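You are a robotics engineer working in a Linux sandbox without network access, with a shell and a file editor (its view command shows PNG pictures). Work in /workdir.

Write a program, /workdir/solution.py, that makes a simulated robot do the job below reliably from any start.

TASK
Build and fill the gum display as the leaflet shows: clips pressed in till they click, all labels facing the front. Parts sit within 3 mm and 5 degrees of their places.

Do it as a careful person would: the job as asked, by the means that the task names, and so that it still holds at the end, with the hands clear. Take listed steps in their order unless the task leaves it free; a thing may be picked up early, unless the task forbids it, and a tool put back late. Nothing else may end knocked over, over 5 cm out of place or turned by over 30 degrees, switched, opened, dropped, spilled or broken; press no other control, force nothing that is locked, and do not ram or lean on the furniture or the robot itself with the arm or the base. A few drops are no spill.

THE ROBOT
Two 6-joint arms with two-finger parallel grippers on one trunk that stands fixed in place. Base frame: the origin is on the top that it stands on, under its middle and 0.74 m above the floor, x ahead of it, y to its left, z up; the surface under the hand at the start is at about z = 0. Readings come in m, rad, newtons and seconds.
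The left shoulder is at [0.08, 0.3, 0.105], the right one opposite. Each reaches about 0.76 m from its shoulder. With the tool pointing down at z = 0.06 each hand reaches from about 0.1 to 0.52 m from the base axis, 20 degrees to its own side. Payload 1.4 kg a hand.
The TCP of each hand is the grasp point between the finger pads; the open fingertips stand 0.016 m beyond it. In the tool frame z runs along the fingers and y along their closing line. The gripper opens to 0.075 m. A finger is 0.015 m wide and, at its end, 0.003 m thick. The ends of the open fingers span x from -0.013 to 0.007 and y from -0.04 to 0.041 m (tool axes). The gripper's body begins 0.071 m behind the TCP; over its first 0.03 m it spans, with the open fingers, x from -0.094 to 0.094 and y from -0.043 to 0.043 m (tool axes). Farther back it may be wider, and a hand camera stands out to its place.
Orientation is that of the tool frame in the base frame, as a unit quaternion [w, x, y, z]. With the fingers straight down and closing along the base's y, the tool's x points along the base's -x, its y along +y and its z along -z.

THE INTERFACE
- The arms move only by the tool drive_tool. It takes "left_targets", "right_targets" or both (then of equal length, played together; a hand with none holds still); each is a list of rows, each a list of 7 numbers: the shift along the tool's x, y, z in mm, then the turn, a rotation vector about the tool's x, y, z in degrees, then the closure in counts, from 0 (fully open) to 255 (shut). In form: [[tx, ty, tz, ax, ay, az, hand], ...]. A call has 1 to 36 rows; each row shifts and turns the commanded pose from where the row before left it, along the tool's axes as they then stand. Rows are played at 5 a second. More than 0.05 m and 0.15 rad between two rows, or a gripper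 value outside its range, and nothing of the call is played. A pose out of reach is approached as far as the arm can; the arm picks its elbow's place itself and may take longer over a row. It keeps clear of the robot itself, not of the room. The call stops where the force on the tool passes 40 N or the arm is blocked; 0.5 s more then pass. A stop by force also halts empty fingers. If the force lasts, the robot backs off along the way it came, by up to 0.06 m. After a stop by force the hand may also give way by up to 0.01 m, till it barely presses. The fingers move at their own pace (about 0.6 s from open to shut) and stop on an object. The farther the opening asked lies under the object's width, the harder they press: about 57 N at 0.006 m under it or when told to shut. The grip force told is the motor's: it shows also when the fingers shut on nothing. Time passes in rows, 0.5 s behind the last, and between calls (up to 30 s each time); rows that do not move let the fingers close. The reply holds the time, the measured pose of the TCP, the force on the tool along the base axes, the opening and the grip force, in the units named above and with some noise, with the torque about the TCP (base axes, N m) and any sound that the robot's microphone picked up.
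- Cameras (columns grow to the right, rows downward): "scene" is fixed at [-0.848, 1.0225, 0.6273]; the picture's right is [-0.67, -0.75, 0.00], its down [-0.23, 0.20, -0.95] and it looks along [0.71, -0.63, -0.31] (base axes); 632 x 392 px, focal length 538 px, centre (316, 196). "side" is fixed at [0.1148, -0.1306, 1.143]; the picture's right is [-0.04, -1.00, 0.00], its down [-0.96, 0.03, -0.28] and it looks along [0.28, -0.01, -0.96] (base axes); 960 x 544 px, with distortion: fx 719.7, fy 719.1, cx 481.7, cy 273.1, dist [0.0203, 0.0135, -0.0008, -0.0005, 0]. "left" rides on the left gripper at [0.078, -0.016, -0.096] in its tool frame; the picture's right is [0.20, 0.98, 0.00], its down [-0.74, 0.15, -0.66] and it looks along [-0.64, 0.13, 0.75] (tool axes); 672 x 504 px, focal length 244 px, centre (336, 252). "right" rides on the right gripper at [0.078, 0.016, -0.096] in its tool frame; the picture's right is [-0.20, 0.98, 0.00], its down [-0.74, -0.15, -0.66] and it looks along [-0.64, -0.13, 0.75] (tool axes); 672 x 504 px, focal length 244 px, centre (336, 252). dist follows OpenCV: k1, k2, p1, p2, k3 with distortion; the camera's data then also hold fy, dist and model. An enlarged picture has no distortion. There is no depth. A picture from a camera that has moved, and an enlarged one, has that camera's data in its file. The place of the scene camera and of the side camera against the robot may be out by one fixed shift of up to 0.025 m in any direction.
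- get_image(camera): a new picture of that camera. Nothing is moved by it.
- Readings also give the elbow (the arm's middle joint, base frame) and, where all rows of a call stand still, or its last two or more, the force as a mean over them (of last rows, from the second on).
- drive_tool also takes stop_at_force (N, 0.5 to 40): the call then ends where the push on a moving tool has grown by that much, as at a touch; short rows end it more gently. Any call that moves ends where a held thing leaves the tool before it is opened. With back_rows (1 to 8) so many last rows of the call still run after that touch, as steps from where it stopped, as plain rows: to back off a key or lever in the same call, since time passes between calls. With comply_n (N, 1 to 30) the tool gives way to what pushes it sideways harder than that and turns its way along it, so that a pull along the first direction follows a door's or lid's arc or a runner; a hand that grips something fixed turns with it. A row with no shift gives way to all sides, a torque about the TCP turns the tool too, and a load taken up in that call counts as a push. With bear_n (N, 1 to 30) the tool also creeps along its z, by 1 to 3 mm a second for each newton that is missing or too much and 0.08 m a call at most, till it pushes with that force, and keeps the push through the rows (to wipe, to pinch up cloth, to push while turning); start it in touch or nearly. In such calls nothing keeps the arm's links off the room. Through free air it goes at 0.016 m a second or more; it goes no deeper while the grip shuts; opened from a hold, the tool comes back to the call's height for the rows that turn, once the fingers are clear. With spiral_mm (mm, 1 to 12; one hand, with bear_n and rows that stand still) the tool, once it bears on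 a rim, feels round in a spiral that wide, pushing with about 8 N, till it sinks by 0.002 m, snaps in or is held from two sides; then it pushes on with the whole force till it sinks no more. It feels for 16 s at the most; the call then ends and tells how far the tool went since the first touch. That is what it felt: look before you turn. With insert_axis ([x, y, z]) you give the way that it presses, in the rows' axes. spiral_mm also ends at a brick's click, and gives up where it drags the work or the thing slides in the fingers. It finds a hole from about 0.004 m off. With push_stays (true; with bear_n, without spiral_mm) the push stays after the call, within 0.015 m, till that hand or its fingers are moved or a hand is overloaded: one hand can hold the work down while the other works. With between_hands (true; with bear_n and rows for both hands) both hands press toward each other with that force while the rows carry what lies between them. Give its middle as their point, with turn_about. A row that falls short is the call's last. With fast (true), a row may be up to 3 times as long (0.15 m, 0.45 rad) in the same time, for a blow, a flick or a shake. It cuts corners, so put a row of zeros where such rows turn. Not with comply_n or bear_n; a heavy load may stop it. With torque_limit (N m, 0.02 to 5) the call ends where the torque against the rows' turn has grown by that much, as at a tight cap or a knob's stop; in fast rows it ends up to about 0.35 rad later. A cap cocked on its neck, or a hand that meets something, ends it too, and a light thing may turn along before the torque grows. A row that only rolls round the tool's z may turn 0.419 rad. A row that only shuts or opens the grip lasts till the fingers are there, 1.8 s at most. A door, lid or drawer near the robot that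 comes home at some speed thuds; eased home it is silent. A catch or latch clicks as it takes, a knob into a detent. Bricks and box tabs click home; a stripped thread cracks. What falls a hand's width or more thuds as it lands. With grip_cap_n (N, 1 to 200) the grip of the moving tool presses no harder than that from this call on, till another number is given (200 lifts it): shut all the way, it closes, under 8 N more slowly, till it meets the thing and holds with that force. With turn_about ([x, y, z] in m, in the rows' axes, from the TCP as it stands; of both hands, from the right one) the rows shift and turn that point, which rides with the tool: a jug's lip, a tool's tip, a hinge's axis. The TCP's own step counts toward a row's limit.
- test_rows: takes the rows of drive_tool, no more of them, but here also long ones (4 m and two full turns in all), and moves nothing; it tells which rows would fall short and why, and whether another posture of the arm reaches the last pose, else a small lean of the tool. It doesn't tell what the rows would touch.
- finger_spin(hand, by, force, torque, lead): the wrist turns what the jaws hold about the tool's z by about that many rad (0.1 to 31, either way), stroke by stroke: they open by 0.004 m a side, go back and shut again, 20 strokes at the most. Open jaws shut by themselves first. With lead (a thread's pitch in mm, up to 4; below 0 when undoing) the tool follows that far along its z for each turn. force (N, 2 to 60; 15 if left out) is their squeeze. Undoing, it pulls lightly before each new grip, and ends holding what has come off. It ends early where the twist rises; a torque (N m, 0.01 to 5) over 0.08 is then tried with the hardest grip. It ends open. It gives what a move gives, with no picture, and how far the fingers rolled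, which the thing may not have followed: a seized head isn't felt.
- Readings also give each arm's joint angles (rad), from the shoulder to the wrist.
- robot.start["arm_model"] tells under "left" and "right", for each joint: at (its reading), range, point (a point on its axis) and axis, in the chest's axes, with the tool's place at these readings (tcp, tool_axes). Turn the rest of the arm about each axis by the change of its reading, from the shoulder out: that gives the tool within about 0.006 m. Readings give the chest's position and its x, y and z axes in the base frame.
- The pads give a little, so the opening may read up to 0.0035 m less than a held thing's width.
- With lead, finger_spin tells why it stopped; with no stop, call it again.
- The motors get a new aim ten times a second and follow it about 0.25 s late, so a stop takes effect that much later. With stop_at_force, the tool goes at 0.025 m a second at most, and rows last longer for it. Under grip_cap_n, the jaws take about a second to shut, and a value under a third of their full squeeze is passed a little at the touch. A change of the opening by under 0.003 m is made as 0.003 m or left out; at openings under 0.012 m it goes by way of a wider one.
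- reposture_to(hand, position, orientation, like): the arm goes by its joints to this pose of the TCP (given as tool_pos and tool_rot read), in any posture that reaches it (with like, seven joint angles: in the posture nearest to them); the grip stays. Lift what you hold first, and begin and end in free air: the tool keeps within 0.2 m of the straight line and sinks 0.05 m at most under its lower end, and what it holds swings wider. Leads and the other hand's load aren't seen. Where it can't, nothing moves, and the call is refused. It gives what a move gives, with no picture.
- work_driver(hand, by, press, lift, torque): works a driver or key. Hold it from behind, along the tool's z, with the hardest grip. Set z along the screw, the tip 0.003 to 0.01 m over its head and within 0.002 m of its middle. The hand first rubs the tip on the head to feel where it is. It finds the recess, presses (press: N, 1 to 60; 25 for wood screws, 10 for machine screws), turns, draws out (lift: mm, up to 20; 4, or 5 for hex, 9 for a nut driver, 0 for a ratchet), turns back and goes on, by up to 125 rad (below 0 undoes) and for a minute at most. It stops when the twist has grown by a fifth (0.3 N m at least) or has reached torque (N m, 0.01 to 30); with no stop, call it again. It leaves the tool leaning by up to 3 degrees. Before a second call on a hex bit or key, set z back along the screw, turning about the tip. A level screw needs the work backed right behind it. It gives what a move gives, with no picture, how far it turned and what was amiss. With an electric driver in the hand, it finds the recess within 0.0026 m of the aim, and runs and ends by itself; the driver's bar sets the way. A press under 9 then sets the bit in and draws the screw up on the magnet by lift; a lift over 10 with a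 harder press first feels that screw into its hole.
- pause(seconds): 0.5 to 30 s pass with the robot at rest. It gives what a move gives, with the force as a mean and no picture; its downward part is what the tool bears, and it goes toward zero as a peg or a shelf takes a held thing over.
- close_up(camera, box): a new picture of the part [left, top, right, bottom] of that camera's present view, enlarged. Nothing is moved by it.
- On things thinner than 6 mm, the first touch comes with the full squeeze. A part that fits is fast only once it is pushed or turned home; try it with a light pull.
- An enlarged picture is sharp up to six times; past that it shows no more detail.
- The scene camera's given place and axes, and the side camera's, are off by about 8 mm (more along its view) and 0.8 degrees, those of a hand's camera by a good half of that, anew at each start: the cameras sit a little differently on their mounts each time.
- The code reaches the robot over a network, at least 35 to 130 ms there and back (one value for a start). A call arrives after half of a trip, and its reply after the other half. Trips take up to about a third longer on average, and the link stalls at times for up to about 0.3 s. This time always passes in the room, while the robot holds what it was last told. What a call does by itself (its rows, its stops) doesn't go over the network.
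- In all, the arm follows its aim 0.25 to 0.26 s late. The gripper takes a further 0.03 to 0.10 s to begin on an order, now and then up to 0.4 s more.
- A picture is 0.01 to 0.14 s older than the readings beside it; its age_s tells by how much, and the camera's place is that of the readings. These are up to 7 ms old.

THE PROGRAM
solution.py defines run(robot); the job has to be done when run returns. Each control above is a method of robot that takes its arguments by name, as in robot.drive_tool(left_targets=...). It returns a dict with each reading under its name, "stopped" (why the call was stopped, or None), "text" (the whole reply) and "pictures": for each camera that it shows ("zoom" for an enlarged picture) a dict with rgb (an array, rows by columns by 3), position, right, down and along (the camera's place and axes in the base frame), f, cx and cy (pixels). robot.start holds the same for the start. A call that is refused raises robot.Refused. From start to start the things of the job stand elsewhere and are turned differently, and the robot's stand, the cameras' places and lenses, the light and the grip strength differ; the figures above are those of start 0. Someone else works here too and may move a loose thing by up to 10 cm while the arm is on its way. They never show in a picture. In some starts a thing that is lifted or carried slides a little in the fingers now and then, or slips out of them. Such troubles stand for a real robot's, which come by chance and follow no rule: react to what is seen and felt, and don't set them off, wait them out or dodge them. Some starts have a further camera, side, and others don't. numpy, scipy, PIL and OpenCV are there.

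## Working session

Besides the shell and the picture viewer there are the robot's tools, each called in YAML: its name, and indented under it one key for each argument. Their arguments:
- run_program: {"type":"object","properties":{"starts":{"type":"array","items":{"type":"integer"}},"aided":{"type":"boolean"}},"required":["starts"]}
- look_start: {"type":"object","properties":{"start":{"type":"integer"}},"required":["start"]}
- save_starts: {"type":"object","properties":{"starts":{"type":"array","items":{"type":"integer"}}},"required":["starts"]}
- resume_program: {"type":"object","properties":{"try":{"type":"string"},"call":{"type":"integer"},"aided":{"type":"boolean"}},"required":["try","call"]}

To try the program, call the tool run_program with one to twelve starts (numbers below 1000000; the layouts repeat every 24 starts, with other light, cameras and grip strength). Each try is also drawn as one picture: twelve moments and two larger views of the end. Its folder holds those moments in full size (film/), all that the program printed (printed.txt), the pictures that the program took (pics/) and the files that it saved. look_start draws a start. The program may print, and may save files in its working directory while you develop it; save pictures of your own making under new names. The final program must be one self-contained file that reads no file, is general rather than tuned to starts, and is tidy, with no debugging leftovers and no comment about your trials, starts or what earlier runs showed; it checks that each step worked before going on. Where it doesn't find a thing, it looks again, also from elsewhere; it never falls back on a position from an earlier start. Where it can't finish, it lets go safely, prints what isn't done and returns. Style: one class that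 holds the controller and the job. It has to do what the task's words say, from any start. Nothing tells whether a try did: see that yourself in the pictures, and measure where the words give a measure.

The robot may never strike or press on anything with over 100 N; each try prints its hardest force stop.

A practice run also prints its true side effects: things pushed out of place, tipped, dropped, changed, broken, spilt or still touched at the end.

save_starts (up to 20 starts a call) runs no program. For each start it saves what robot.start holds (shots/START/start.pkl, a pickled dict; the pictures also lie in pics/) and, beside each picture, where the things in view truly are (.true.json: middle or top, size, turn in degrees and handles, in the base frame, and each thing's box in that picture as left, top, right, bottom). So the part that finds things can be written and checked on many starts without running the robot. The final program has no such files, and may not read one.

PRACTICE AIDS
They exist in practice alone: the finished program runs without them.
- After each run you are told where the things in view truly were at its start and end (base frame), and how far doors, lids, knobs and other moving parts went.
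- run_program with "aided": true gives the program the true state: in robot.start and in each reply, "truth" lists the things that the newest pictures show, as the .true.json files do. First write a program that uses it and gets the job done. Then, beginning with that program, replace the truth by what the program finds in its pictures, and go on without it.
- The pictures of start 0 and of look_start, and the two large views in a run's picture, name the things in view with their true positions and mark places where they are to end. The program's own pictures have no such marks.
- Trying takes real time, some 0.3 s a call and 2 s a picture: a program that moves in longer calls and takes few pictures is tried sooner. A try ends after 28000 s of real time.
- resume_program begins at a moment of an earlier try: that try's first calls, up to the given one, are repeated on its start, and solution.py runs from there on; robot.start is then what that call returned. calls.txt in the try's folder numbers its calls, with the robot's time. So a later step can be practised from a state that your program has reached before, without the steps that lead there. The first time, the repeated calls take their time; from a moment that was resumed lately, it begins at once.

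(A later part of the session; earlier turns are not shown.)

```bash
cd /workdir && sed -n 1,330p src/i_job.py
```

```text
# ---------------------------------------------------------------- the controller and the job

PICTURE = np.array([672, 504])
SURVEY = ((1.7, 0.6, -1.9, -0.35), (1.2, 0.5, -1.9, 0.7), (0.7, 0.6, -1.9), (0, 0.6, -1.9), (-0.8, 0.5, -1.9),
          (-0.9, -0.6, 1.9), (-0.1, -0.6, 1.9, 0.3), (0.5, -0.6, 1.9))
WORKSPACE = np.array([0.38, 0, 0]), (0.42, 0.9)
DITHER = np.outer([1, -0.8, 0.6, -0.4, 0], [0.5, 0.8, -0.8, 0.8, 0.6, 0.6]) * DEG
GOOD_FIT = 0.55


def high_posture(hand, yaw, lean, roll, stretch=0.0):
    """A posture well above everything on the table; the right arm mirrors the left."""
    return np.array([yaw * SIDE[hand], stretch - 0.2, 1.5 - 1.2 * stretch, 1.45, lean * SIDE[hand], roll * SIDE[hand]])


class DisplayBuilder:
    """Finds the parts with the hand cameras and sets them into the display's base.

    Poses are true ones, in the base frame; an arm's q and aim are joint angles as its motors read them.
    A step that does not work out raises RuntimeError.
    """

    def __init__(self, robot):
        self.robot = robot
        self.rng = np.random.default_rng(0)
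        self.kinds = make_kinds()
        self.places = make_places(self.kinds)
        self.things = []
        self.base = None
        self.arms = {hand: Record(hand=hand, errors=np.zeros(ERROR_COUNT), root=arm_root(hand), mount=nominal_mount(hand),
                                  table=None, load=None, grip=None, asked_opening=FULL_OPENING, trim=np.zeros(6),
                                  adrift=True)
                     for hand in SIDE}
        self.read(robot.start)
        for arm in self.arms.values():
            arm.aim = arm.q

    # ------------------------------------------------------------ moving

    def read(self, reply):
        for hand, arm in self.arms.items():
            arm.joints, arm.opening = reply[hand + "_joint angles"], reply[hand + "_opening"]
            q = (np.delete(arm.joints, 2) - [0, 0, 0, 0, np.pi / 2, 0]) * np.where([1, 0, 0, 0, 1, 1], -SIDE[hand], 1)
            rounding = reply[hand + "_tool_pos"] - forward(arm_root(hand), q)[:3, 3]
            arm.q = q + np.linalg.pinv(jacobian(arm_root(hand), q)[:3]) @ rounding
            if arm.load:
                arm.load.pose = self.tool(arm) @ inv(arm.grip.pose)

    def tool(self, arm):
        return forward(arm.root, true_joints(arm.errors, arm.q))

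    def drive(self, arm, postures):
        """Plays a row for each posture; returns whether a click was heard."""
        clicked = False
        for chunk in np.array_split(postures, (len(postures) + 35) // 36):
            T = forward(arm_root(arm.hand), np.r_[[arm.aim], chunk])
            steps = inv(T[:-1]) @ T[1:]
            closure = 255 * np.clip(1 - arm.asked_opening / FULL_OPENING, 0, 1)
            rows = np.c_[steps[:, :3, 3] / MM, rotvec(steps[:, :3, :3]) / DEG, np.full(len(steps), closure)]
            reply = self.robot.drive_tool(**{arm.hand + "_targets": rows.tolist()})
            self.read(reply)
            clicked |= "snap" in str(reply.get("heard"))
            arm.aim = chunk[-1]
            if reply["stopped"]:
                arm.aim, arm.trim, arm.adrift = arm.q, np.zeros(6), True
                if not clicked:
                    raise RuntimeError(f"the {arm.hand} arm was stopped: {reply['stopped']}")
        return clicked

    def set_opening(self, arm, opening):
        arm.asked_opening = opening
        self.drive(arm, arm.aim[None])

    def space(self, arm, opening, ignored=(), load=(), other=None):
        offset = arm.errors[:6] * ERROR_SPREAD[:6]
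        things = [thing for thing in self.things if not any(thing is item for item in ignored)]
        return Record(root=arm.root, tool=tool_balls(opening, load), obstacles=FIXTURES + obstacles_of(things),
                      other=other, floor=0.0, low=JOINT_LOW + offset + 0.02, high=JOINT_HIGH + offset - 0.02)

    def present_space(self, arm):
        other = self.arms[OTHER[arm.hand]]
        load = apply(inv(arm.grip.pose), arm.load.kind.points) if arm.load else ()
        return self.space(arm, max(arm.opening, arm.asked_opening), [arm.load], load,
                          arm_balls(other.root, true_joints(other.errors, other.q), tool_balls(other.opening)))

    def posture(self, arm, T):
        """The readings at which the tool has these poses."""
        q = read_joints(arm.errors, inverse(arm.root, T))
        if (slack(q) < -0.01).any():
            raise RuntimeError(f"the {arm.hand} arm cannot reach")
        return q.clip(JOINT_LOW, JOINT_HIGH)

    def travel(self, arm, q):
        """Goes to a posture by a way that keeps clear of everything known."""
        path = find_path(self.present_space(arm), *true_joints(arm.errors, np.array([arm.q, q])), self.rng)
        if not path:
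            raise RuntimeError(f"no free way for the {arm.hand} arm")
        arm.trim = np.zeros(6)
        self.drive(arm, paced([arm.aim, *read_joints(arm.errors, np.array(path[1:]))]))

    def slide(self, arm, T, gain=0.0, step=0.015):
        """Goes straight to a pose; the gain is the share of the arm's present lag that is made up for."""
        arm.trim = arm.trim + gain * (arm.aim - arm.trim - arm.q) if gain else np.zeros(6)
        start = self.tool(arm)
        way = gap(T, start)
        poses = nudge(start, np.linspace(0 * way, way, int(norm(way[:3]) / 0.012) + 2)[1:])
        path = (self.posture(arm, poses) + arm.trim).clip(JOINT_LOW, JOINT_HIGH)
        self.drive(arm, paced([arm.aim, *path], step))

    def settle(self, arm, T, points, tolerance, tries):
        """Goes to a pose until the given points of the tool are within a tolerance (x, y, z) of their places."""
        for gain in [1.0] + [0.6] * (tries - 1):
            self.slide(arm, T, gain)
            if norm((apply(self.tool(arm), points) - apply(T, points)) / tolerance).max() < 1:
                break

    def press(self, arm, T, force):
        """Bears down on the held part with the tool at pose T; returns whether it clicked."""
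        q = self.posture(arm, T)
        aim = q + arm.trim + force * lean_per_newton(arm.root, q, inv(arm.grip.pose)[:3, 3])
        rows = np.r_[paced([arm.aim, aim], 0.008), aim + DITHER * (force / 15 + 0.5)]
        return self.drive(arm, rows.clip(JOINT_LOW, JOINT_HIGH))

    def park(self, arm):
        """Takes an arm out of the way, and sets its commanded pose anew if a stop has made that unsure."""
        q = high_posture(arm.hand, 1.0, 0, 0)
        if stride(arm.aim, q) > 0.01:
            self.travel(arm, q)
        if arm.adrift:
            T = forward(arm_root(arm.hand), q)
            quaternion = np.roll(Rotation.from_matrix(T[:3, :3]).as_quat(), 1)
            self.read(self.robot.reposture_to(hand=arm.hand, position=T[:3, 3].tolist(),
                                              orientation=quaternion.tolist(), like=arm.joints))
            arm.aim, arm.adrift = q, False

    def make_way(self, arm):
        self.park(self.arms[OTHER[arm.hand]])

    # ------------------------------------------------------------ seeing

    def look(self, arm, around=None):
        """A picture from the hand's camera, enlarged round the given points if there are any."""
        if around is None:
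            picture = self.robot.get_image(camera=arm.hand)["pictures"][arm.hand]
        else:
            pixels = project(arm.lens, apply(inv(self.tool(arm) @ arm.mount), around)).clip(0, PICTURE)
            size = PICTURE * np.clip(((np.ptp(pixels, axis=0) + 50) / PICTURE).max(), 0.2, 1)
            corner = ((pixels.min(0) + pixels.max(0) - size) / 2).clip(0, PICTURE - size)
            picture = self.robot.close_up(camera=arm.hand, box=np.r_[corner, corner + size].tolist())["pictures"]["zoom"]
        axes = Rotation.from_matrix(np.c_[picture["right"], picture["down"], picture["along"]]).as_matrix()
        other = self.arms[OTHER[arm.hand]]
        view = Record(rgb=np.uint8(picture["rgb"]), focal=picture["f"], hand=arm.hand, opening=arm.opening,
                      centre=np.array([picture["cx"], picture["cy"]]) - 0.5, maps={},
                      q=inverse(arm_root(arm.hand), pose(axes, picture["position"]) @ inv(nominal_mount(arm.hand))),
                      other=(other, other.q, other.opening))
        if around is None:
            arm.lens = Record(focal=view.focal, centre=view.centre)
        return self.placed_view(view)

    def placed_view(self, view):
        """Gives a view its camera's pose and the robot's solids, by what is now known of the arms' errors."""
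        arm = self.arms[view.hand]
        view.tool = forward(arm.root, true_joints(arm.errors, view.q))
        view.pose = view.tool @ arm.mount
        view.robot = [apply(*solid) for solid in ROBOT_SOLIDS]
        for each, q, opening in ((arm, view.q, view.opening), view.other):
            q = true_joints(each.errors, q)
            view.robot += link_solids(each.root, q) + [apply(forward(each.root, q), s) for s in gripper_solids(opening)]
        if arm.table is not None:
            view.table = exposed(arm.table, view.rgb)
        return view

    def cover(self, views, but=None):
        """Hides the robot (1) and the known things (2) from the search for silhouettes."""
        solids = [apply(t.pose, solid) for t in self.things if t is not but for solid in t.kind.shape.solids]
        for view in views:
            view.covered = paint(view, view.robot) + 2 * paint(view, solids)

    def blockers(self, view, thing):
        """Half spaces of the solids that may hide part of a thing in a view."""
        hulls = [half_spaces(solid / MM) for solid in view.robot]
        hulls += [hull @ inv(t.pose) for t in self.things if t is not thing for hull in t.kind.shape.hulls]
        points = apply(thing.pose, thing.kind.points)
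        return [hull - [0, 0, 0, 1.5 * MM] for hull in hulls if behind(hull, view.pose[:3, 3], points, 0.02).any()]

    def fit(self, view, thing, prior, guesses=None):
        """The best fit of a thing's edges to a view, begun at its known pose or at each of the guesses."""
        kind, fits, blockers = thing.kind, [], self.blockers(view, thing)
        view = with_edges(view, "dark" if kind.name == "base" else kind.colour)
        for guess in [thing.pose] * 2 if guesses is None else guesses:
            found = search(kind.shape, guess, prior, view, blockers, self.rng)
            if kind.name.endswith("pot"):
                guess, found = [guess, found] @ label_turn(found, view, kind.colour, blockers)
            fits.append(refine(kind.shape, found, guess, 4 * prior, view, blockers))
        return max(fits, key=lambda fit: fit.quality)

    def measure(self, arm, thing, prior):
        """The pose of a thing that should be in the camera's view, in the tool's frame."""
        view = self.look(arm, corners_of(thing))
        fit = self.fit(view, thing, prior)
        if fit.quality < GOOD_FIT + 0.15:
            fit = max(fit, self.fit(view, thing, 9 * prior, [thing.pose] * 5), key=lambda fit: fit.quality)
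        if fit.quality < GOOD_FIT:
            raise RuntimeError(f"the {thing.kind.name} is not where it should be")
        return inv(view.tool) @ fit.pose

    def measure_load(self, arm):
        """Finds how the held part sits in the fingers."""
        arm.grip.pose = inv(self.measure(arm, arm.load, spread([1.5, 0.7, 1.5], [1.5, 3, 1], self.tool(arm)[:3, :3])))
        arm.load.pose = self.tool(arm) @ inv(arm.grip.pose)

    def go_and_see(self, arm, thing, before):
        """Brings the camera to where it has a clear view of a thing, unlike the postures before."""
        centre, radius = centre_of(thing), thing.kind.shape.radius
        q, steepness = viewpoints(arm, centre, (0.19 + 0.6 * radius, 0.27 + 0.8 * radius), self.rng)
        costs = 3 * abs(steepness - 0.82) + stride(q, arm.q)
        if before:
            costs -= 0.8 * cdist(q, before).min(1)
        q = q[np.argsort(costs)[:400]]
        space = self.present_space(arm)
        space.floor = 0.075
        q = q[room(space, q) > ROOM]
        if not len(q):
            raise RuntimeError(f"the {arm.hand} camera cannot get a view of the {thing.kind.name}")
        sight = np.linspace(centre, (forward(arm.root, q) @ arm.mount)[:, :3, 3], 20, axis=1)
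        clear = clearance(sight, 0, self.space(arm, 0, [thing]).obstacles)
        before.append(q[np.argmax(clear > clear.max() - 0.005)])
        self.make_way(arm)
        self.travel(arm, read_joints(arm.errors, before[-1]).clip(JOINT_LOW, JOINT_HIGH))

    def survey(self, wander=0.0):
        """Pictures of the whole table from both hands."""
        views = []
        for arm in self.arms.values():
            self.make_way(arm)
            arm.asked_opening = FULL_OPENING
            for yaw, *rest in SURVEY:
                self.travel(arm, high_posture(arm.hand, yaw + self.rng.uniform(-wander, wander), *rest))
                views.append(self.look(arm))
        return views

    def learn_cameras(self, views):
        """Finds each camera's colour cast from the table, and its seat from the fingers that it sees."""
        shape, prior = fingers_shape(FULL_OPENING), spread(4, 0.35)
        for arm in self.arms.values():
            own = [view for view in views if view.hand == arm.hand]
            arm.table, fits = table_colour(own), []
            for view in own:
                view = with_edges(self.placed_view(view), "dark")
                view.pose = nominal_mount(arm.hand)
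                found = search(shape, np.eye(4), prior, view, [], self.rng)
                fits.append(refine(shape, found, np.eye(4), prior, view, []))
            fits = sorted(fits, key=lambda fit: -fit.quality)[:3]
            arm.fingers = Record(pose=nudge(np.eye(4), gap(stacked(fits, "pose"), np.eye(4)).mean(0)),
                                 root=np.linalg.cholesky(fits[0].covariance + spread(0.3, 0.1)))
            arm.mount = true_mount(arm, arm.errors)

    def find_base(self, views):
        """Finds the base, and the errors of both arms from how it looks to them in many postures."""
        kind, found = self.kinds["base"], []
        self.cover([self.placed_view(view) for view in views])
        for view in views:
            for spot in spots(kind, [view], *WORKSPACE)[:2]:
                scores, poses = match(kind, [view], spot)
                if scores.max() > 0.35:
                    guess = Record(kind=kind, pose=poses[scores.argmax()])
                    quarters = guess.pose @ turn(2, np.arange(4) * np.pi / 2)
                    found.append((self.fit(view, guess, spread([6, 6, 10], [1.5, 1.5, 3]), quarters), view))
        best = max((fit for fit, _ in found), key=lambda fit: fit.quality, default=None)
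        if not best or best.quality < GOOD_FIT:
            raise RuntimeError("the base is not in sight")
        level = turn(2, np.arctan2(best.pose[1, 0], best.pose[0, 0]), best.pose[:3, 3] * [1, 1, 0])
        sightings = [sighting(view, fit, kind.shape.centre) for fit, view in found
                     if fit.quality > best.quality - 0.12 and norm(gap(fit.pose, level)) < 0.3]
        self.base = Record(kind=kind, pose=calibrate(self.arms, sightings, level))
        self.find_fixtures(views)
        for arm in self.arms.values():
            before = []
            for _ in range(5):
                self.go_and_see(arm, self.base, before)
                view = self.look(arm, corners_of(self.base))
                J = jacobian(arm.root, view.q, apply(inv(view.tool), centre_of(self.base)))
                fit = self.fit(view, self.base, J @ J.T * DEG ** 2 + spread(3, 0.3), [self.base.pose] * 3)
                if fit.quality > 0.7:
                    sightings.append(sighting(view, fit, kind.shape.centre))
                    self.base.pose = calibrate(self.arms, sightings, self.base.pose)

    def discover(self, names, views, least):
        """Adds things of the named kinds where their silhouettes fit best, the clearest first."""
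        def rated(name, spot):
            scores, poses = match(self.kinds[name], views, spot)
            return Record(name=name, spot=spot, score=scores.max(), pose=poses[scores.argmax()])

        self.cover(views)
        candidates = [rated(name, spot) for name in sorted(set(names))
                      for spot in spots(self.kinds[name], views, *WORKSPACE)[:4 * names.count(name) + 4]]
        while candidates and max(c.score for c in candidates) > least:
            best = max(candidates, key=lambda c: c.score)
            self.things.append(Record(kind=self.kinds[best.name], pose=best.pose))
            names.remove(best.name)
            self.cover(views)
            reach = 2.5 * self.kinds[best.name].shape.radius
            candidates = [rated(c.name, c.spot) if norm(c.spot - best.spot) < reach else c
                          for c in candidates if c.name in names]

    def polish(self, thing, views, prior):
        """Corrects a thing's place on the table by its edges in the views that show most of it."""
        def shown(view):
            return len(outline(thing.kind.shape, thing.pose, view, self.blockers(view, thing)).points)

        fits = [self.fit(view, thing, prior) for view in sorted(views, key=shown)[-3:]]
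        centre = thing.kind.shape.centre
        step = np.median(gap(stacked(fits, "pose"), thing.pose, centre), 0)
        thing.pose = nudge(thing.pose, step * [1, 1, 0, 0, 0, 1], centre)

    def find_fixtures(self, views):
        """Finds the tall things round the base: the leaflet, the cartons, and the sign in its holder."""
        self.things = [self.base]
        self.cover([self.placed_view(view) for view in views])
        beyond = centre_of(self.base) + [(x, y, 0.1) for x in (0.25, 0.4) for y in (-0.15, 0, 0.15)]
        scores, poses = max((match(self.kinds["leaflet"], views, spot) for spot in beyond), key=lambda m: m[0].max())
        self.things.append(Record(kind=self.kinds["leaflet"], pose=poses[scores.argmax()]))
        self.polish(self.things[-1], views, spread([12, 12, 3], [0.5, 0.5, 3]))
        self.discover(["carton"] * 2, views, 0.25)
        self.discover(["holder"], views, 0.15)
        if self.things[-1].kind.name != "holder":
            raise RuntimeError("the sign's holder is not in sight")
        sign = Record(kind=self.kinds["sign"], pose=self.things[-1].pose @ shift(0.004 * Z))
        self.things.append(sign)
        self.polish(sign, views, spread([6, 6, 2], [0.5, 0.5, 3]))
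```

```bash
cd /workdir && sed -n 330,640p src/i_job.py; cat src/z_dev.py mk.sh src/r_all.py
```

```text
        self.polish(sign, views, spread([6, 6, 2], [0.5, 0.5, 3]))
        if sum(print_ahead(sign, view) for view in views) < 0:
            sign.pose = sign.pose @ turn(2, np.pi)

    def take_stock(self, views):
        """Finds the parts that are still missing."""
        wanted = [place.kind.name for place in self.places if not place.thing]
        for thing in self.loose():
            wanted.remove(thing.kind.name)
        self.discover(wanted, views, 0.25)

    def loose(self):
        return [thing for thing in self.things
                if thing.kind.grips and not any(place.thing is thing for place in self.places)]

    def follow(self, thing, view):
        """Moves a loose part to where a view shows it, at its place or near it."""
        self.cover([view], thing)
        centre, best = centre_of(thing), 0.2
        for spot in [centre] + spots(thing.kind, [view], centre * [1, 1, 0], (0.15, 0.15))[:4]:
            scores, poses = match(thing.kind, [view], spot)
            scores -= norm((spot - centre)[:2]) + 0.04 * norm(gap(poses, thing.pose)[:, 3:]).clip(max=1.5)
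            if scores.max() > best:
                best, found = scores.max(), poses[scores.argmax()]
            if best > 0.5:
                break
        if best > 0.2:
            thing.pose = found

    def inspect(self, arm, thing):
        """Takes a close look at a loose part and its neighbours; from elsewhere again if it does not show."""
        before, in_holder = [], centre_of(thing)[2] > 0.07
        for _ in range(3):
            self.go_and_see(arm, thing, before)
            view = self.look(arm)
            for each in sorted(self.loose(), key=lambda each: each is thing):
                if norm(centre_of(each) - centre_of(thing)) < 0.2 and centre_of(each)[2] < 0.07:
                    self.follow(each, view)
            view, guesses = self.look(arm, corners_of(thing)), [thing.pose] * 4
            if not in_holder:
                self.cover([view], thing)
                guesses = likeliest(*match(thing.kind, [view], centre_of(thing)), 5)
            fit = self.fit(view, thing, spread([4, 4, 3], [1, 1, 4]), guesses)
            if fit.quality > GOOD_FIT:
                thing.pose = fit.pose
                return
        self.things = [each for each in self.things if each is not thing]
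        raise RuntimeError(f"the {thing.kind.name} is not where it was")

    # ------------------------------------------------------------ planning

    def grip_costs(self, arm, grips, thing, T, place=None):
        """What it costs to take or leave a part at pose T with each grip; infinite where that cannot be done."""
        holds = stacked(grips, "pose")
        tools, backs = T @ holds, T @ holds @ stacked(grips, "back")
        lift = shift(self.base.pose[:3, :3] @ ENTRY) if place else LIFT
        costs = reach_costs(arm, tools, backs, lift @ tools)
        for width in np.unique(stacked(grips, "width")[np.isfinite(costs)]):
            chosen = np.isfinite(costs) & (stacked(grips, "width") == width)
            q = np.linspace(*inverse(arm.root, np.array([tools[chosen], backs[chosen]])), 3).reshape(-1, 6)
            opening = width + (RELEASE_PLAY if place else GRIP_PLAY)
            whole, others = self.space(arm, opening, [thing]), self.space(arm, opening, [thing, self.base])
            whole.floor, others.floor = apply(T, thing.kind.shape.corners)[:, 2].min(), -0.015
            free = np.where(room(whole, q) > 0.001, room(others, q), 0)
            costs[chosen] += crowding(free.reshape(3, -1).min(0))
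        if place and place.clips:
            chosen = np.isfinite(costs)
            q = inverse(arm.root, tools[chosen])
            lean = PRESS_FORCES[-1] * lean_per_newton(arm.root, q, inv(holds[chosen])[:, :3, 3])
            costs[chosen] += 3 * norm(lean[:, 3:]) + 20 * (0.03 - slack(read_joints(arm.errors, q) + lean)).clip(0)
        return np.where(stacked(grips, "seats") | (not place), costs, np.inf)

    def free_stations(self, thing):
        """The costs of the grips at the stations on the table, where there is room for the part."""
        stations = thing.kind.stations
        obstacles = FIXTURES + obstacles_of(each for each in self.things if each is not thing)
        free = clearance(apply(stations.table, thing.kind.points[::4]), 0, obstacles, enough=0.06)
        return stations.table_costs + np.float32(2 * crowding(free - 0.02))[:, None]

    def meeting(self, thing, costs, *hands):
        """The best station in the air at which two (arm, grip) can both hold a part, or None."""
        air = thing.kind.stations.air
        costs = costs + 8 * (0.2 - norm(air[:, :2, 3] - self.base.pose[:2, 3])).clip(0)
        for T in air[np.argsort(costs)[:min(40, np.isfinite(costs).sum())]]:
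            ways = [inverse(arm.root, T @ grip.pose @ shift(np.outer([0, 0.6, 1.3], grip.back[:3, 3])))
                    for arm, grip in hands]
            fine = all(slack(read_joints(arm.errors, q)).min() > 0.03 for (arm, _), q in zip(hands, ways))
            for (arm, grip), q, (other, its_grip), its_q in zip(hands, ways, hands[::-1], ways[::-1]):
                space = self.space(arm, grip.width + GRIP_PLAY, [thing], apply(inv(grip.pose), thing.kind.points))
                fine = fine and room(space, q).min() > ROOM
                space.tool, space.obstacles = tool_balls(grip.width + GRIP_PLAY), []
                space.other = arm_balls(other.root, its_q[0], tool_balls(its_grip.width))
                fine = fine and room(space, q).min() > 0.003
                space.tool = HAND_BALLS
                fine = fine and room(space, q).min() > 0.012
            if fine:
                return T
        return None

    def plan(self, thing, place):
        """The first step of the cheapest way to bring a part to its place, or None if there is no way.

        A step names the arm and its grip, and where the part goes: into its place, to the taker or onto the table.
        """
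        kind, arms = thing.kind, list(self.arms.values())
        hands = [(arm, grip) for arm in arms for grip in kind.grips]
        holder = next((arm for arm in arms if arm.load is thing), None)
        if holder:
            held = next(k for k, (arm, grip) in enumerate(hands) if arm is holder and grip is holder.grip.pattern)
            hands[held] = holder, holder.grip
            start = np.where(np.arange(len(hands)) == held, 0, np.inf)
        else:
            start = np.concatenate([self.grip_costs(arm, kind.grips, thing, thing.pose) for arm in arms])
        goals = place.pose @ kind.twins
        finish = np.array([np.concatenate([
            self.grip_costs(arm, [grip for each, grip in hands if each is arm], thing, self.base.pose @ goal, place)
            for arm in arms]) for goal in goals])
        holding = np.array([grip.cost for _, grip in hands])
        table, pairs = self.free_stations(thing), kind.stations.pair_costs.copy()
        for _ in range(150):
            chain, cost = cheapest_chain(start, finish.min(0), holding, table, pairs)
            if not np.isfinite(cost):
                break
            steps = []
            for (this, station), (then, _) in zip(chain, chain[1:]):
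                if station is None:
                    T = self.meeting(thing, kind.stations.air_costs[:, [this, then]].sum(1), hands[this], hands[then])
                    steps.append(Record(action="pass", pose=T, taker=hands[then]) if T is not None else None)
                    if T is None:
                        pairs[this, then] = np.inf
                else:
                    T = kind.stations.table[station]
                    possible = np.isfinite([self.grip_costs(arm, kind.grips, thing, T) for arm in arms]).ravel()
                    table[station, ~possible] = np.inf
                    steps.append(Record(action="rest", pose=T) if possible[[this, then]].all() else None)
            steps.append(Record(action="seat", pose=goals[finish[:, chain[-1][0]].argmin()]))
            if all(steps):
                steps[0].arm, steps[0].grip = hands[chain[0][0]]
                steps[0].cost = cost
                return steps[0]
        return None

    # ------------------------------------------------------------ handling the parts

    def grasp(self, arm, thing, grip, standoff, prior):
        """Comes up to a part, looks at it once more and closes the fingers on it."""
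        arm.asked_opening = grip.width + GRIP_PLAY
        self.travel(arm, self.posture(arm, thing.pose @ grip.pose @ grip.back @ shift(-standoff * Z)))
        T = self.tool(arm) @ self.measure(arm, thing, prior) @ grip.pose
        self.slide(arm, T @ grip.back @ shift(0.013 * Z))
        self.settle(arm, T, np.array([FINGER_TIP * Z]), 1.2 * MM, 4)
        miss = gap(inv(T) @ self.tool(arm), np.eye(4)) * [1, 0, 1, 0, 1, 0]
        self.set_opening(arm, 0)
        if not max(grip.width - 4 * MM, 0.6 * MM) < arm.opening < grip.width + 2.5 * MM:
            raise RuntimeError(f"the fingers did not get the {thing.kind.name}")
        arm.load, arm.grip = thing, Record(**{**vars(grip), "pose": grip.pose @ nudge(np.eye(4), miss), "pattern": grip})

    def let_go(self, arm):
        """Takes the push off the held part, opens and backs away from it."""
        self.drive(arm, paced([arm.aim, arm.q], 0.02))
        arm.load = None
        self.set_opening(arm, arm.grip.width + RELEASE_PLAY)
        self.slide(arm, self.tool(arm) @ arm.grip.back)

    def pick(self, arm, thing, grip):
        self.make_way(arm)
        self.grasp(arm, thing, grip, 0, spread(3, 1))
        self.slide(arm, LIFT @ self.tool(arm), step=0.01)
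        self.measure_load(arm)

    def hand_over(self, giver, T, taker, grip):
        self.travel(giver, self.posture(giver, T @ giver.grip.pose))
        self.grasp(taker, giver.load, grip, 0.008, spread(4, 1.5))
        self.let_go(giver)
        self.park(giver)
        self.measure_load(taker)

    def set_down(self, arm, T):
        thing, tool = arm.load, T @ arm.grip.pose
        self.travel(arm, self.posture(arm, LIFT @ tool))
        self.slide(arm, shift(0.008 * Z) @ tool)
        self.press(arm, tool, 2)
        self.let_go(arm)
        thing.pose = T

    def lower_into(self, arm, place, goal):
        """Sets the held part into its place by sight; returns the tool's pose with the part home."""
        self.travel(arm, self.posture(arm, self.base.pose @ shift(ENTRY) @ goal @ arm.grip.pose))
        base = self.base.pose
        for _ in range(5):
            self.slide(arm, base @ shift([0, -0.001, place.depth + 0.013]) @ goal @ arm.grip.pose)
            self.measure_load(arm)
            base = self.tool(arm) @ self.measure(arm, self.base, spread(3, 0.7))
            home = base @ goal @ arm.grip.pose
            corners = place.kind.shape.corners
            sole = apply(inv(arm.grip.pose), corners[corners[:, 2] < MM])
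            self.slide(arm, shift((place.depth + 0.007) * Z) @ home, 1.0)
            self.settle(arm, shift((place.depth + 0.003) * Z) @ home, sole, np.array([0.7, 0.7, 2.5]) * MM, 6)
            place.clicked = self.press(arm, home, 4 if place.depth else 1.5)
            height = (apply(self.tool(arm), sole) - apply(home, sole))[:, 2].mean()
            if place.clicked or height < 2.6 * MM:
                return home
        raise RuntimeError(f"the {place.kind.name} does not go into its place")

    def seat(self, arm, place, goal):
        thing, home = arm.load, self.lower_into(arm, place, goal)
        if place.clips:
            place.clicked = place.clicked or any(self.press(arm, home, force) for force in PRESS_FORCES)
        self.let_go(arm)
        place.thing, thing.pose = thing, self.base.pose @ goal

    # ------------------------------------------------------------ the job

    def advance(self, place):
        """Takes up a part for a place, and seats it or leaves it where it can be taken better."""
        things = [thing for thing in self.loose() if thing.kind is place.kind]
        if not things:
            self.take_stock(self.survey(0.35))
            raise RuntimeError(f"no {place.kind.name} was in sight")
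        plans = [(self.plan(thing, place), thing) for thing in things]
        step, thing = min(plans, key=lambda item: item[0].cost if item[0] else np.inf)
        self.inspect(step.arm if step else self.arms["left" if thing.pose[1, 3] > 0 else "right"], thing)
        for _ in range(6):
            step = self.plan(thing, place)
            if not step:
                break
            if not step.arm.load:
                self.pick(step.arm, thing, step.grip)
            elif step.action == "pass":
                self.hand_over(step.arm, step.pose, *step.taker)
            elif step.action == "rest":
                return self.set_down(step.arm, step.pose)
            else:
                return self.seat(step.arm, place, step.pose)
        raise RuntimeError(f"no way to bring the {place.kind.name} to its place")

    def recover(self):
        """Gets both hands empty and clear after a step has gone wrong."""
        for arm in sorted(self.arms.values(), key=lambda arm: bool(arm.load)):
            if arm.load and arm.opening < 0.6 * MM:
                arm.load.pose, arm.load = shift(centre_of(arm.load) * [1, 1, 0]) @ arm.load.kind.rests[0], None
            if arm.load:
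                self.put_away(arm)
            elif not arm.asked_opening:
                self.set_opening(arm, arm.opening + GRIP_PLAY)
            self.park(arm)

    def put_away(self, arm):
        """Sets the held part down on a free spot of the table."""
        thing, stations = arm.load, arm.load.kind.stations
        column = [each is arm and grip is arm.grip.pattern for each in self.arms.values() for grip in thing.kind.grips]
        costs = self.free_stations(thing)[:, column.index(True)] + 3 * norm(stations.table[:, :3, 3] - thing.pose[:3, 3])
        for T in stations.table[np.argsort(costs)[:60]]:
            if np.isfinite(self.grip_costs(arm, [arm.grip], thing, T)):
                return self.set_down(arm, T)
        self.let_go(arm)

    def prepare(self):
        for arm in self.arms.values():
            path = [arm.q, raised(self.space(arm, 0), arm.q, 0.07), np.r_[arm.q[0], -0.1, 1.5, 1.4, 0, arm.q[5]]]
            self.drive(arm, paced(path))
        for arm in self.arms.values():
            self.park(arm)
        views = self.survey()
        self.learn_cameras(views)
        self.find_base(views)
        self.find_fixtures(views)
        self.take_stock(views)
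        for place in self.places:
            alike = [kind.stations for kind in self.kinds.values() if kind.stations and kind.shape is place.kind.shape]
            place.kind.stations = alike[0] if alike else make_stations(place.kind, self.arms.values(), self.rng)

    def attempt(self, step, *arguments):
        """Takes a step and tells whether it worked."""
        try:
            step(*arguments)
        except (RuntimeError, self.robot.Refused) as trouble:
            self.trouble = trouble
            return False
        return True

    def build(self):
        self.prepare()
        for place in self.places:
            for _ in range(4):
                if not place.thing and not self.attempt(self.advance, place):
                    self.attempt(self.recover)
        for arm in self.arms.values():
            self.park(arm)


def run(robot):
    DisplayBuilder(robot).build()


# ======================= development hooks
import pickle,time,traceback,functools
np.set_printoptions(precision=2,suppress=True,linewidth=200)
U=np.r_[[1e3]*3,[180/np.pi]*3]
class Taped:
    def __init__(s,robot):
        s.robot=robot;s.start=robot.start;s.Refused=robot.Refused;s.n=0;s.t=0;s.wait=0;s.last=robot.start
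        s.f=open('tape.pkl','wb') if getattr(robot,'offline',None) is not True else None;s.put('start',{},robot.start)
    def put(s,name,k,r):
        if s.f: pickle.dump((name,k,{**r,'pictures':{c:{a:b for a,b in p.items() if a!='rgb'} for c,p in (r.get('pictures') or {}).items()}}),s.f);s.f.flush()
    def __getattr__(s,name):
        def call(**k):
            t=time.time();s.n+=1
            try: r=getattr(s.robot,name)(**k)
            except s.Refused as e: s.put(name,k,{'refused':str(e)});raise
            s.wait+=time.time()-t;s.put(name,k,r);s.t=r.get('time_s',s.t)
            if 'left_opening' in r: s.last=r
            return r
        return call
def xyz(T): return '(%d,%d,%d y%d t%d)'%(*(T[:3,3]*1e3),np.arctan2(T[1,0],T[0,0])/DEG,np.arccos(np.clip(T[2,2],-1,1))/DEG)
def gname(g): T=g.pose;return 'tip(%d,%d,%d) dir%s w%d'%(*(apply(T,FINGER_TIP*Z)*1e3),T[:3,2].round(1),g.width*1e3)
class Dev(DisplayBuilder):
    def __init__(s,robot):
        s.log=open('log.txt','w');s.t0=time.time();super().__init__(Taped(robot))
    def p(s,*a): print('%d %.0fs'%(s.robot.n,s.robot.t),*a,file=s.log,flush=True)
    def drive(s,arm,Q):
        try: return super().drive(arm,Q)
        finally:
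            r=s.robot.last
            if r.get('stopped') or r.get('heard'): s.p('  !!',r.get('stopped'),r.get('heard'))
            extra=[l for l in r['text'].split('\n') if l and not l.startswith(('left_','right_','chest','time_s','heard','left joints allow','right joints allow'))]
            if extra!=getattr(s,'extra',None) and len(' '.join(extra))>30: s.p('  text',' '.join(extra)[:300])
            s.extra=extra
    def travel(s,arm,q):
        super().travel(arm,q);e=abs(arm.q-arm.aim).max()/DEG
        if e>2.5: s.p('  LAG',arm.hand,(arm.q-arm.aim)/DEG)
    def fit(s,view,thing,prior,guesses=None):
        f=super().fit(view,thing,prior,guesses);sh=thing.kind.shape
        s.p('   fit',view.hand[0],thing.kind.name,'q%.2f'%f.quality,(gap(f.pose,thing.pose,sh.centre)*U).round(1),'sd',(np.sqrt(np.diag(f.covariance))*U).round(1))
        im=view.rgb.astype(np.uint8)[...,::-1].copy()
        for u in outline(sh,f.pose,view,s.blockers(view,thing)).pixels: cv2.circle(im,tuple((u*8).round().astype(int)),7,(0,0,255),-1,cv2.LINE_AA,3)
        cv2.imwrite('fit_%04d_%s.jpg'%(s.robot.n,thing.kind.name.split()[-1]),im)
        return f
    def take_stock(s,views):
        super().take_stock(views);s.p('stock',len(s.things),*['%s%s'%(t.kind.name,xyz(t.pose)) for t in s.things]);s.p('errors',*[a.errors[:6]*ERROR_SPREAD[:6]/DEG for a in s.arms.values()])
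        pickle.dump([(t.kind.name,t.pose) for t in s.things],open('stock%d.pkl'%sum(bool(p.thing) for p in s.places),'wb'))
    def plan(s,thing,place):
        t=time.time();r=super().plan(thing,place)
        s.p(' plan',thing.kind.name,xyz(thing.pose),r and '%s %s %s %s cost %.1f'%(r.arm.hand,gname(r.grip),r.action,xyz(r.pose),r.cost),'%.1fs'%(time.time()-t));return r
    def settle(s,arm,T,points,*a):
        n=s.robot.n;super().settle(arm,T,points,*a);s.p('  settle',s.robot.n-n,(gap(s.tool(arm),T,points.mean(0))*U).round(1))
    def press(s,arm,T,force):
        r=super().press(arm,T,force);s.p('  press',force,r,(gap(arm.grip.pose@inv(T)@s.tool(arm)@inv(arm.grip.pose),np.eye(4))*U).round(1),s.robot.last[arm.hand+'_contact_force']);return r
    def set_opening(s,arm,w):
        super().set_opening(arm,w)
        if not w: s.p('  shut',arm.hand,'%.1f'%(arm.opening*1e3),s.robot.last[arm.hand+'_grip_force'])
    def grasp(s,arm,thing,grip,*a): s.p(' grasp',arm.hand,gname(grip));super().grasp(arm,thing,grip,*a)
    def advance(s,place):
        s.p('PLACE',place.kind.name,xyz(place.pose),'cpu %.0f'%(time.time()-s.t0-s.robot.wait))
        super().advance(place)
        s.p('DONE' if place.thing else 'RESTED',place.kind.name,'clicked' if place.clicked else 'NOCLICK' if place.clips else '')
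    def find_base(s,views):
        global calibrate
        c0=calibrate
        def calibrate(arms,sightings,base):
            B=c0(arms,sightings,base);pickle.dump(({h:Record(hand=h,errors=a.errors,root=a.root,fingers=a.fingers,mount=a.mount,table=a.table) for h,a in arms.items()},sightings,B),open('sight.pkl','wb'));return B
        try: super().find_base(views)
        finally: calibrate=c0
    def attempt(s,*a):
        r=super().attempt(*a)
        if not r: e=s.trouble;s.p('TROUBLE',e,*dict.fromkeys(f.name for f in traceback.extract_tb(e.__traceback__)[1:]))
        return r
cat src/a_geo.py src/b_shapes.py src/c_vision.py src/g_find.py src/d_cal.py src/e_space.py src/f_grips.py src/h_plan.py src/i_job.py "$@" > ${OUT:-solution.py}
def run(robot):
    s=Dev(robot);s.build();s.p('END')
```

```bash
cd /workdir && grep -n "PLACE" runs/019_start0/log.txt | head -40; awk '/PLACE rail/{f=1} /PLACE mint ticket/{f=0} f' runs/019_start0/log.txt | cut -c1-220
```

```text
33:61 118s PLACE divider (-99,10,9 y90 t0) cpu 29
54:84 163s PLACE divider (-33,10,9 y90 t0) cpu 31
73:109 190s PLACE divider (33,10,9 y90 t0) cpu 33
98:146 241s PLACE divider (99,10,9 y90 t0) cpu 36
123:189 299s PLACE pusher (-66,59,9 y0 t0) cpu 38
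153:242 364s PLACE pusher (0,59,9 y0 t0) cpu 41
178:277 416s PLACE pusher (66,59,9 y0 t0) cpu 43
206:323 477s PLACE rail (0,-62,9 y0 t0) cpu 45
231:360 533s PLACE rail (0,-62,9 y0 t0) cpu 48
251:388 571s PLACE mint ticket (-66,-90,9 y0 t0) cpu 49
280:438 633s PLACE strawberry ticket (0,-90,9 y0 t0) cpu 52
307:481 685s PLACE lemon ticket (66,-90,9 y0 t0) cpu 55
325:508 726s PLACE lemon ticket (66,-90,9 y0 t0) cpu 57
343:535 762s PLACE mint pot (-66,19,14 y0 t0) cpu 59
359:557 784s PLACE strawberry pot (0,19,14 y0 t0) cpu 62
375:579 818s PLACE strawberry pot (0,19,14 y0 t0) cpu 66
391:606 848s PLACE lemon pot (66,19,14 y0 t0) cpu 68
407:628 873s PLACE mint pot (-66,-30,14 y0 t0) cpu 70
422:650 894s PLACE strawberry pot (0,-30,14 y0 t0) cpu 72
437:672 917s PLACE lemon pot (66,-30,14 y0 t0) cpu 74
452:700 950s PLACE sign (0,92,14 y0 t0) cpu 75
323 477s PLACE rail (0,-62,9 y0 t0) cpu 45
323 477s  plan rail (427,262,0 y14 t0) left tip(11,0,12) dir[ 0.6  0.  -0.8] w2 seat (0,-62,9 y0 t0) cost 3.3 0.2s
327 482s    fit l rail q0.90 [ 1.   2.   0.4 -0.3  0.1  2.4] sd [0.3 0.2 0.8 0.2 0.3 0.1]
327 482s  plan rail (410,255,0 y17 t0) left tip(11,0,12) dir[ 0.6  0.  -0.8] w2 seat (0,-62,9 y0 t0) cost 3.3 0.1s
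327 482s  grasp left tip(11,0,12) dir[ 0.6  0.  -0.8] w2
329 485s    fit l rail q0.89 [ 1.5  1.  -1.2  0.2  0.7  0.1] sd [0.4 0.2 0.5 0.2 0.2 0.1]
334 490s   settle 4 [ 0.7  0.1 -0.7  0.   0.1  0.1]
335 491s   shut left 2.0 57.0
337 492s    fit l rail q0.84 [-0.9  0.1  1.   1.8  0.1  0.1] sd [0.3 0.2 0.3 0.5 0.2 0.1]
337 492s  plan rail (409,255,32 y17 t1) left tip(12,0,10) dir[ 0.6 -0.  -0.8] w2 seat (0,-62,9 y0 t0) cost 2.9 0.1s
340 497s    fit l rail q0.88 [-0.5  1.3 -1.   0.6 -1.   0.1] sd [0.2 0.3 0.3 0.2 0.5 0.1]
341 497s    fit l base q0.85 [ 1.5  1.2  2.6  0.4 -0.5  0. ] sd [0.1 0.9 0.5 0.2 0.1 0.1]
346 502s   settle 4 [-0.1 -0.1 -2.2 -0.1 -0.1 -0.1]
347 504s   press 4 False [-4.1 -0.4  1.4 -0.   0.7  0.1] [5.8, -8.9, 6.5]
348 508s   press 14 False [-6.1 -2.2 -3.3  0.4  1.6 -0.2] [-3.5, 3.5, 13.1]
349 511s   press 22 False [-8.8 -3.5 -7.1 -0.   2.4 -0.4] [-3.9, 4.2, 20.3]
350 514s   press 28 False [-11.6  -4.3 -15.1  -0.3   3.3  -0.5] [-5.2, 5.8, 24.1]
351 516s   press 32 False [-12.   -4.8 -15.8  -0.3   3.3  -0.4] [0.9, -0.7, 30.1]
352 519s   !! stopped in row 8 (left hand): the arm was blocked; the commanded pose is now the measured one None
352 519s   text stops so far: 1 stopped in row 8 (left hand): the arm was blocked; the commanded pose is now the measured one
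352 519s TROUBLE the left arm was stopped: stopped in row 8 (left hand): the arm was blocked; the commanded pose is now the measured one advance seat <genexpr> press drive
353 521s   LAG left [-0.85  1.66 -2.49  4.5  -2.22 -0.47]
355 524s   press 2 False [ -5.  -10.3   4.5  -2.5   1.5  -0.2] [0.7, -0.3, 2.9]
359 532s   text left hand out of reach, approached as far as the arm can: row 22 (row 22: joint 4 at its end (1 is at the shoulder); short by 0.01 m and 0.052 rad) stops so far: 1
359 532s   LAG left [-5.38  1.57 -7.41  4.43 -3.62 -0.  ]
360 533s PLACE rail (0,-62,9 y0 t0) cpu 48
360 533s  plan rail (275,42,0 y-109 t0) right tip(0,0,10) dir[-0.3  0.  -0.9] w2 seat (0,-62,9 y0 t0) cost 1.5 0.1s
363 536s    fit r rail q0.88 [-1.6 -0.4  2.7 -0.5  1.2  3.7] sd [0.3 0.5 1.  0.3 0.3 0.2]
363 536s  plan rail (255,59,2 y71 t1) right tip(0,0,10) dir[ 0.3  0.  -0.9] w2 seat (0,-62,9 y180 t0) cost 1.5 0.1s
363 536s  grasp right tip(0,0,10) dir[ 0.3  0.  -0.9] w2
365 541s    fit r rail q0.89 [ 0.7  1.2 -3.7  0.2 -0.8 -0.3] sd [0.2 0.4 0.7 0.6 0.2 0.1]
370 546s   settle 4 [ 0.3 -0.3 -0.8 -0.1  0.1 -0.1]
371 547s   shut right 2.0 57.0
373 548s    fit r rail q0.86 [ 1.1 -0.7 -4.3 -2.1  1.2 -0.5] sd [1.  2.8 1.2 0.7 0.4 0.1]
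373 548s  plan rail (256,55,22 y70 t3) right tip(0,1,14) dir[ 0.4 -0.  -0.9] w2 seat (0,-62,9 y180 t0) cost 1.2 0.1s
376 552s    fit r rail q0.88 [-0.7 -0.3  3.7  2.2  0.6  0.3] sd [0.8 2.9 1.2 0.7 0.5 0.2]
377 552s    fit r base q0.88 [-1.5  0.2  0.3 -0.1  0.  -0.7] sd [0.1 0.2 0.1 0.1 0.1 0. ]
379 554s   settle 1 [ 0.2  0.3  0.8  0.1 -0.1  0. ]
380 556s   press 4 False [-2.   2.7  1.7  0.2  0.7  0. ] [-4.7, -2.3, 4.8]
381 558s   press 14 False [-1.5  3.8  0.4  0.5  0.8  0.2] [0.7, -0.7, 15.6]
382 561s   press 22 False [-1.9  6.3 -1.5  1.2  1.   0.2] [0.0, 0.1, 21.6]
383 563s   press 28 False [-2.4  9.  -5.7  2.2  1.2  0. ] [-0.4, 0.2, 25.6]
384 565s   press 32 False [-2.6  9.3 -6.2  1.9  1.3 -0. ] [0.7, 1.2, 29.0]
385 567s   press 35 False [-2.6  9.7 -6.9  2.1  1.6  0.1] [0.6, 0.2, 32.8]
388 571s DONE rail NOCLICK
```

```bash
cd /workdir && cat rp.py sim.py ck.py ed.py; ls runs/019_start0 | head -20; ls runs
```

```text
# offline replay helpers
import os;os.environ["OMP_NUM_THREADS"]=os.environ["OPENBLAS_NUM_THREADS"]="1"
import os,sys,glob,json,pickle,time
os.system('cd /workdir && OUT=/tmp/dev_%d.py sh mk.sh src/z_dev.py'%os.getpid())
exec(compile(open('/tmp/dev_%d.py'%os.getpid()).read(),'/tmp/dev_%d.py'%os.getpid(),'exec'))
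from mont import mont
from tr import truth
def pic(f):
    p=json.load(open(f[:-4]+'.json'));p['rgb']=cv2.imread(f)[...,::-1].copy();return p
def tape(d):
    f=open(d+'/tape.pkl','rb');T=[]
    while True:
        try: T.append(pickle.load(f))
        except EOFError: return T
class Mock:
    """perfect kinematics, pictures in the order of a run"""
    offline=True
    class Refused(Exception): pass
    def __init__(s,d,start):
        s.files=[f for f in sorted(glob.glob(d+'/pics/*.png'),key=lambda f:int(os.path.basename(f).split('_')[0])) if '/000_' not in f] if d else []
        s.start=pickle.load(open(f'/workdir/shots/{start}/start.pkl','rb'));s.r={k:v for k,v in s.start.items() if k!='pictures'};s.r['text']='';s.r['stopped']=None
        s.T={h:pose(Rotation.from_quat(np.roll(s.r[h+'_tool_rot'],-1)).as_matrix(),s.r[h+'_tool_pos']) for h in SIDE}
    def put(s,h):
        q=inverse(arm_root(h),s.T[h]);s.r[h+'_tool_pos']=s.T[h][:3,3].copy()
        s.r[h+'_joint angles']=np.insert(q*np.where([1,0,0,0,1,1],-SIDE[h],1)+[0,0,0,0,np.pi/2,0],2,0).tolist();return dict(s.r)
    def drive_tool(s,**k):
        for h in SIDE:
            for r in k.get(h+'_targets',[]):
                assert norm(np.array(r[:3]))<=50 and norm(np.array(r[3:6]))*DEG<=.15,r
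                s.T[h]=s.T[h]@pose(rot(np.array(r[3:6])*DEG),np.array(r[:3])*MM);s.r[h+'_opening']=(1-r[6]/255)*.075;s.r['time_s']+=.2
            s.put(h)
        s.r['time_s']+=.6
        return dict(s.r)
    def reposture_to(s,hand,position,orientation,like): s.T[hand]=pose(Rotation.from_quat(np.roll(orientation,-1)).as_matrix(),position);return s.put(hand)
    def get_image(s,camera): return {'pictures':{camera:pic(s.files.pop(0))}}
    def close_up(s,camera,box): return {'pictures':{'zoom':pic(s.files.pop(0))}}
def scratch():
    os.makedirs('/tmp/scr%d'%os.getpid(),exist_ok=True);os.chdir('/tmp/scr%d'%os.getpid())
def _hook(t,e,tb): print('EXC',t.__name__,e,*['\n  %s:%d %s'%(f.name,f.lineno,f.line) for f in traceback.extract_tb(tb)[-4:]])
sys.excepthook=_hook
def surveyed(s,d):
    """Dev with calibrated arms, things and the survey's views"""
    w='/workdir/worlds/%d'%s if not os.path.exists(d+'/tape.pkl') or '018_' in d else d
    scratch();D=Dev(Mock(d,s%24));arms,G,B=pickle.load(open(w+'/sight.pkl','rb'))
    for h,a in arms.items(): vars(D.arms[h]).update(vars(a))
    for a in D.arms.values(): D.park(a)
    V=D.survey() if d else None
    D.things=[Record(kind=D.kinds[n],pose=T) for n,T in pickle.load(open(w+'/stock0.pkl','rb'))];D.base=D.things[0]
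    return D,V
def crop(v,p,r=50,size=260,cov=True,items=()):
    u=project(v,apply(inv(v.pose),np.array(p)));im=v.rgb[...,::-1].copy();k=size/2/r
    if cov: im[cv2.Canny(v.covered*255,50,50)>0]=(255,0,0)
    im=cv2.warpAffine(im,np.c_[np.eye(2)*k,-(u-r)*k],(size,size),flags=cv2.INTER_CUBIC)
    for t in items:
        for w in outline(t.kind.shape,t.pose,v,[]).pixels: cv2.circle(im,tuple(((w-u+r)*k*8).round().astype(int)),6,(0,0,255),-1,cv2.LINE_AA,3)
    return im
def sees(v,p): c=apply(inv(v.pose),np.array(p));return c[2]>0 and in_picture(v,project(v,c))
# whole job with perfect perception, on saved worlds
exec(open('/workdir/rp.py').read())
class Sim(Dev):
    def look(s,arm,around=None): return None
    def measure(s,arm,thing,prior): return inv(s.tool(arm))@thing.pose
    def inspect(s,arm,thing): s.go_and_see(arm,thing,[])
    def check(s,*a): return True
    def read(s,r):
        super().read(r)
        for a in s.arms.values():
            if not a.asked_opening: a.opening=a.w
    def grasp(s,arm,thing,grip,*a): arm.w=grip.width;s.acts+=arm.hand[0].upper();super().grasp(arm,thing,grip,*a)
    def set_down(s,*a): s.acts+='_';super().set_down(*a)
    def press(s,arm,T,force): s.slide(arm,T);return force>10
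for st in map(int,sys.argv[1:]):
    w='/workdir/worlds/%d'%st;os.makedirs(w+'/sim',exist_ok=True);os.chdir(w+'/sim');t0=time.time()
    D=Sim(Mock(None,st%24));arms,G,B=pickle.load(open(w+'/sight.pkl','rb'))
    for h,a in arms.items(): vars(D.arms[h]).update(vars(a))
    for n in ('survey','learn_cameras','find_base','find_fixtures','take_stock'): setattr(D,n,lambda *a:None)
    D.prepare();D.things=[Record(kind=D.kinds[n],pose=T) for n,T in pickle.load(open(w+'/stock0.pkl','rb'))];D.base=D.things[0];out=[]
    for t in truth(st%24):
        if 'pot' in t['name']: x=min(D.things,key=lambda x:norm(centre_of(x)-t['centre']));x.pose=turn(2,t['yaw']*DEG,x.pose[:3,3])
    for pl in D.places:
        D.acts=''
        for k in range(4):
            try: D.advance(pl)
            except RuntimeError as e:
                D.acts+='!%s@%s!'%(str(e)[:11].replace(' ','-'),[f.name for f in traceback.extract_tb(e.__traceback__) if f.name not in('travel','posture','slide')][-1]);D.recover()
                if 'no way' in str(e) or 'in sight' in str(e): break
            if pl.thing: break
        if not pl.thing:
            c=[t for t in D.loose() if t.kind is pl.kind]
            if c: D.acts+=xyz(c[0].pose).replace(' ','');pl.thing=c[0];c[0].pose=D.base.pose@pl.pose
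        out.append(pl.kind.name.split()[-1][:2]+':'+D.acts)
    print(st,'%.0fs cpu %.0f'%(D.robot.t,time.time()-t0),*out,flush=True)
# stock vs truth; with R as first argument: replay the survey first
exec(open('/workdir/rp.py').read())
K=make_kinds();cv2.setNumThreads(1)
N={'display base':'base','header sign':'sign','lane divider':'divider','front rail':'rail','pusher':'pusher','mint price ticket':'mint ticket',**{f+' gum pot':f+' pot' for f in LANE_X}}
A=sys.argv[1:];rep=A[0]=='R'
for d in A[rep:]:
    s=int(d.split('start')[1])
    if rep:
        w='/workdir/worlds/%d'%s;os.makedirs(w,exist_ok=True);os.chdir(w);make_stations=lambda *a:None
        Dev(Mock('/workdir/'+d,s%24)).prepare();os.chdir('/workdir');d=w
    if not os.path.exists(d+'/stock0.pkl'): continue
    S=pickle.load(open(d+'/stock0.pkl','rb'));out=[]
    for t in truth(s%24):
        n=N.get(t['name'],t['name']);c=[((apply(T,K[m].shape.centre)-t['centre'])*1e3,T) for m,T in S if m==n]
        if not c: out.append('NO '+n);continue
        e,T=min(c,key=lambda c:norm(c[0]))
        if n=='base': out.insert(0,'base %s'%e.round())
        elif norm(e)>8 or abs(e[2])>5: out.append('%s %s'%(n,e.round()))
        if n=='sign' and np.cos(np.arctan2(T[1,0],T[0,0])-t['yaw']*DEG)<.99: out.append('SIGNYAW')
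    print(s,len(S),*out,flush=True)
def sub(f,*pairs):
    s=open('/workdir/src/'+f+'.py').read()
    for a,b in zip(pairs[::2],pairs[1::2]):
        assert s.count(a)==1,(f,s.count(a),a)
        s=s.replace(a,b)
    open('/workdir/src/'+f+'.py','w').write(s)
def setdef(f,new,after=None):
    """replace (or insert after another) a def by name"""
    import re
    s=open('/workdir/src/'+f+'.py').read();new=new.strip('\n')+'\n'
    ind,name=re.match(r'( *)def (\w+)',new).groups()
    def span(name):
        m=re.search(r'^'+ind+r'def '+name+r'\(.*\n(?:(?:\n)*'+ind+r' +\S.*\n)+',s,re.M);return m and m.span()
    if after: a=b=span(after)[1];new=('\n' if ind else '\n\n')+new
    else: a,b=span(name)
    open('/workdir/src/'+f+'.py','w').write(s[:a]+new+s[b:])
def deldef(f,name,ind=''):
    import re
    s=open('/workdir/src/'+f+'.py').read()
    s,n=re.subn(r'^'+ind+r'def '+name+r'\(.*\n(?:(?:\n)*'+ind+r' +\S.*\n)+\n*','',s,flags=re.M);assert n==1
    open('/workdir/src/'+f+'.py','w').write(s)
calls.txt
film
film.png
fit_0039_base.jpg
fit_0039_leaflet.jpg
fit_0039_sign.jpg
fit_0042_base.jpg
fit_0044_base.jpg
fit_0046_base.jpg
fit_0048_base.jpg
fit_0050_base.jpg
fit_0053_base.jpg
fit_0055_base.jpg
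fit_0057_base.jpg
fit_0059_base.jpg
fit_0061_base.jpg
fit_0061_leaflet.jpg
fit_0061_sign.jpg
fit_0064_divider.jpg
fit_0066_divider.jpg
004_start0
005_start0
006_start0
007_start0
007_start1
007_start10
007_start11
007_start2
007_start3
007_start4
007_start5
007_start6
007_start7
007_start8
007_start9
008_start0
009_start0
010_start0
011_start0
012_start0
013_start0
014_start0
015_start0
015_start1
015_start3
015_start5
016_start0
017_start12
017_start13
017_start14
017_start15
017_start16
017_start17
017_start18
017_start19
017_start20
017_start21
017_start22
017_start23
018_start12
018_start13
018_start14
018_start15
018_start16
018_start17
018_start18
018_start19
018_start20
018_start21
018_start22
018_start23
019_start0
019_start18
```

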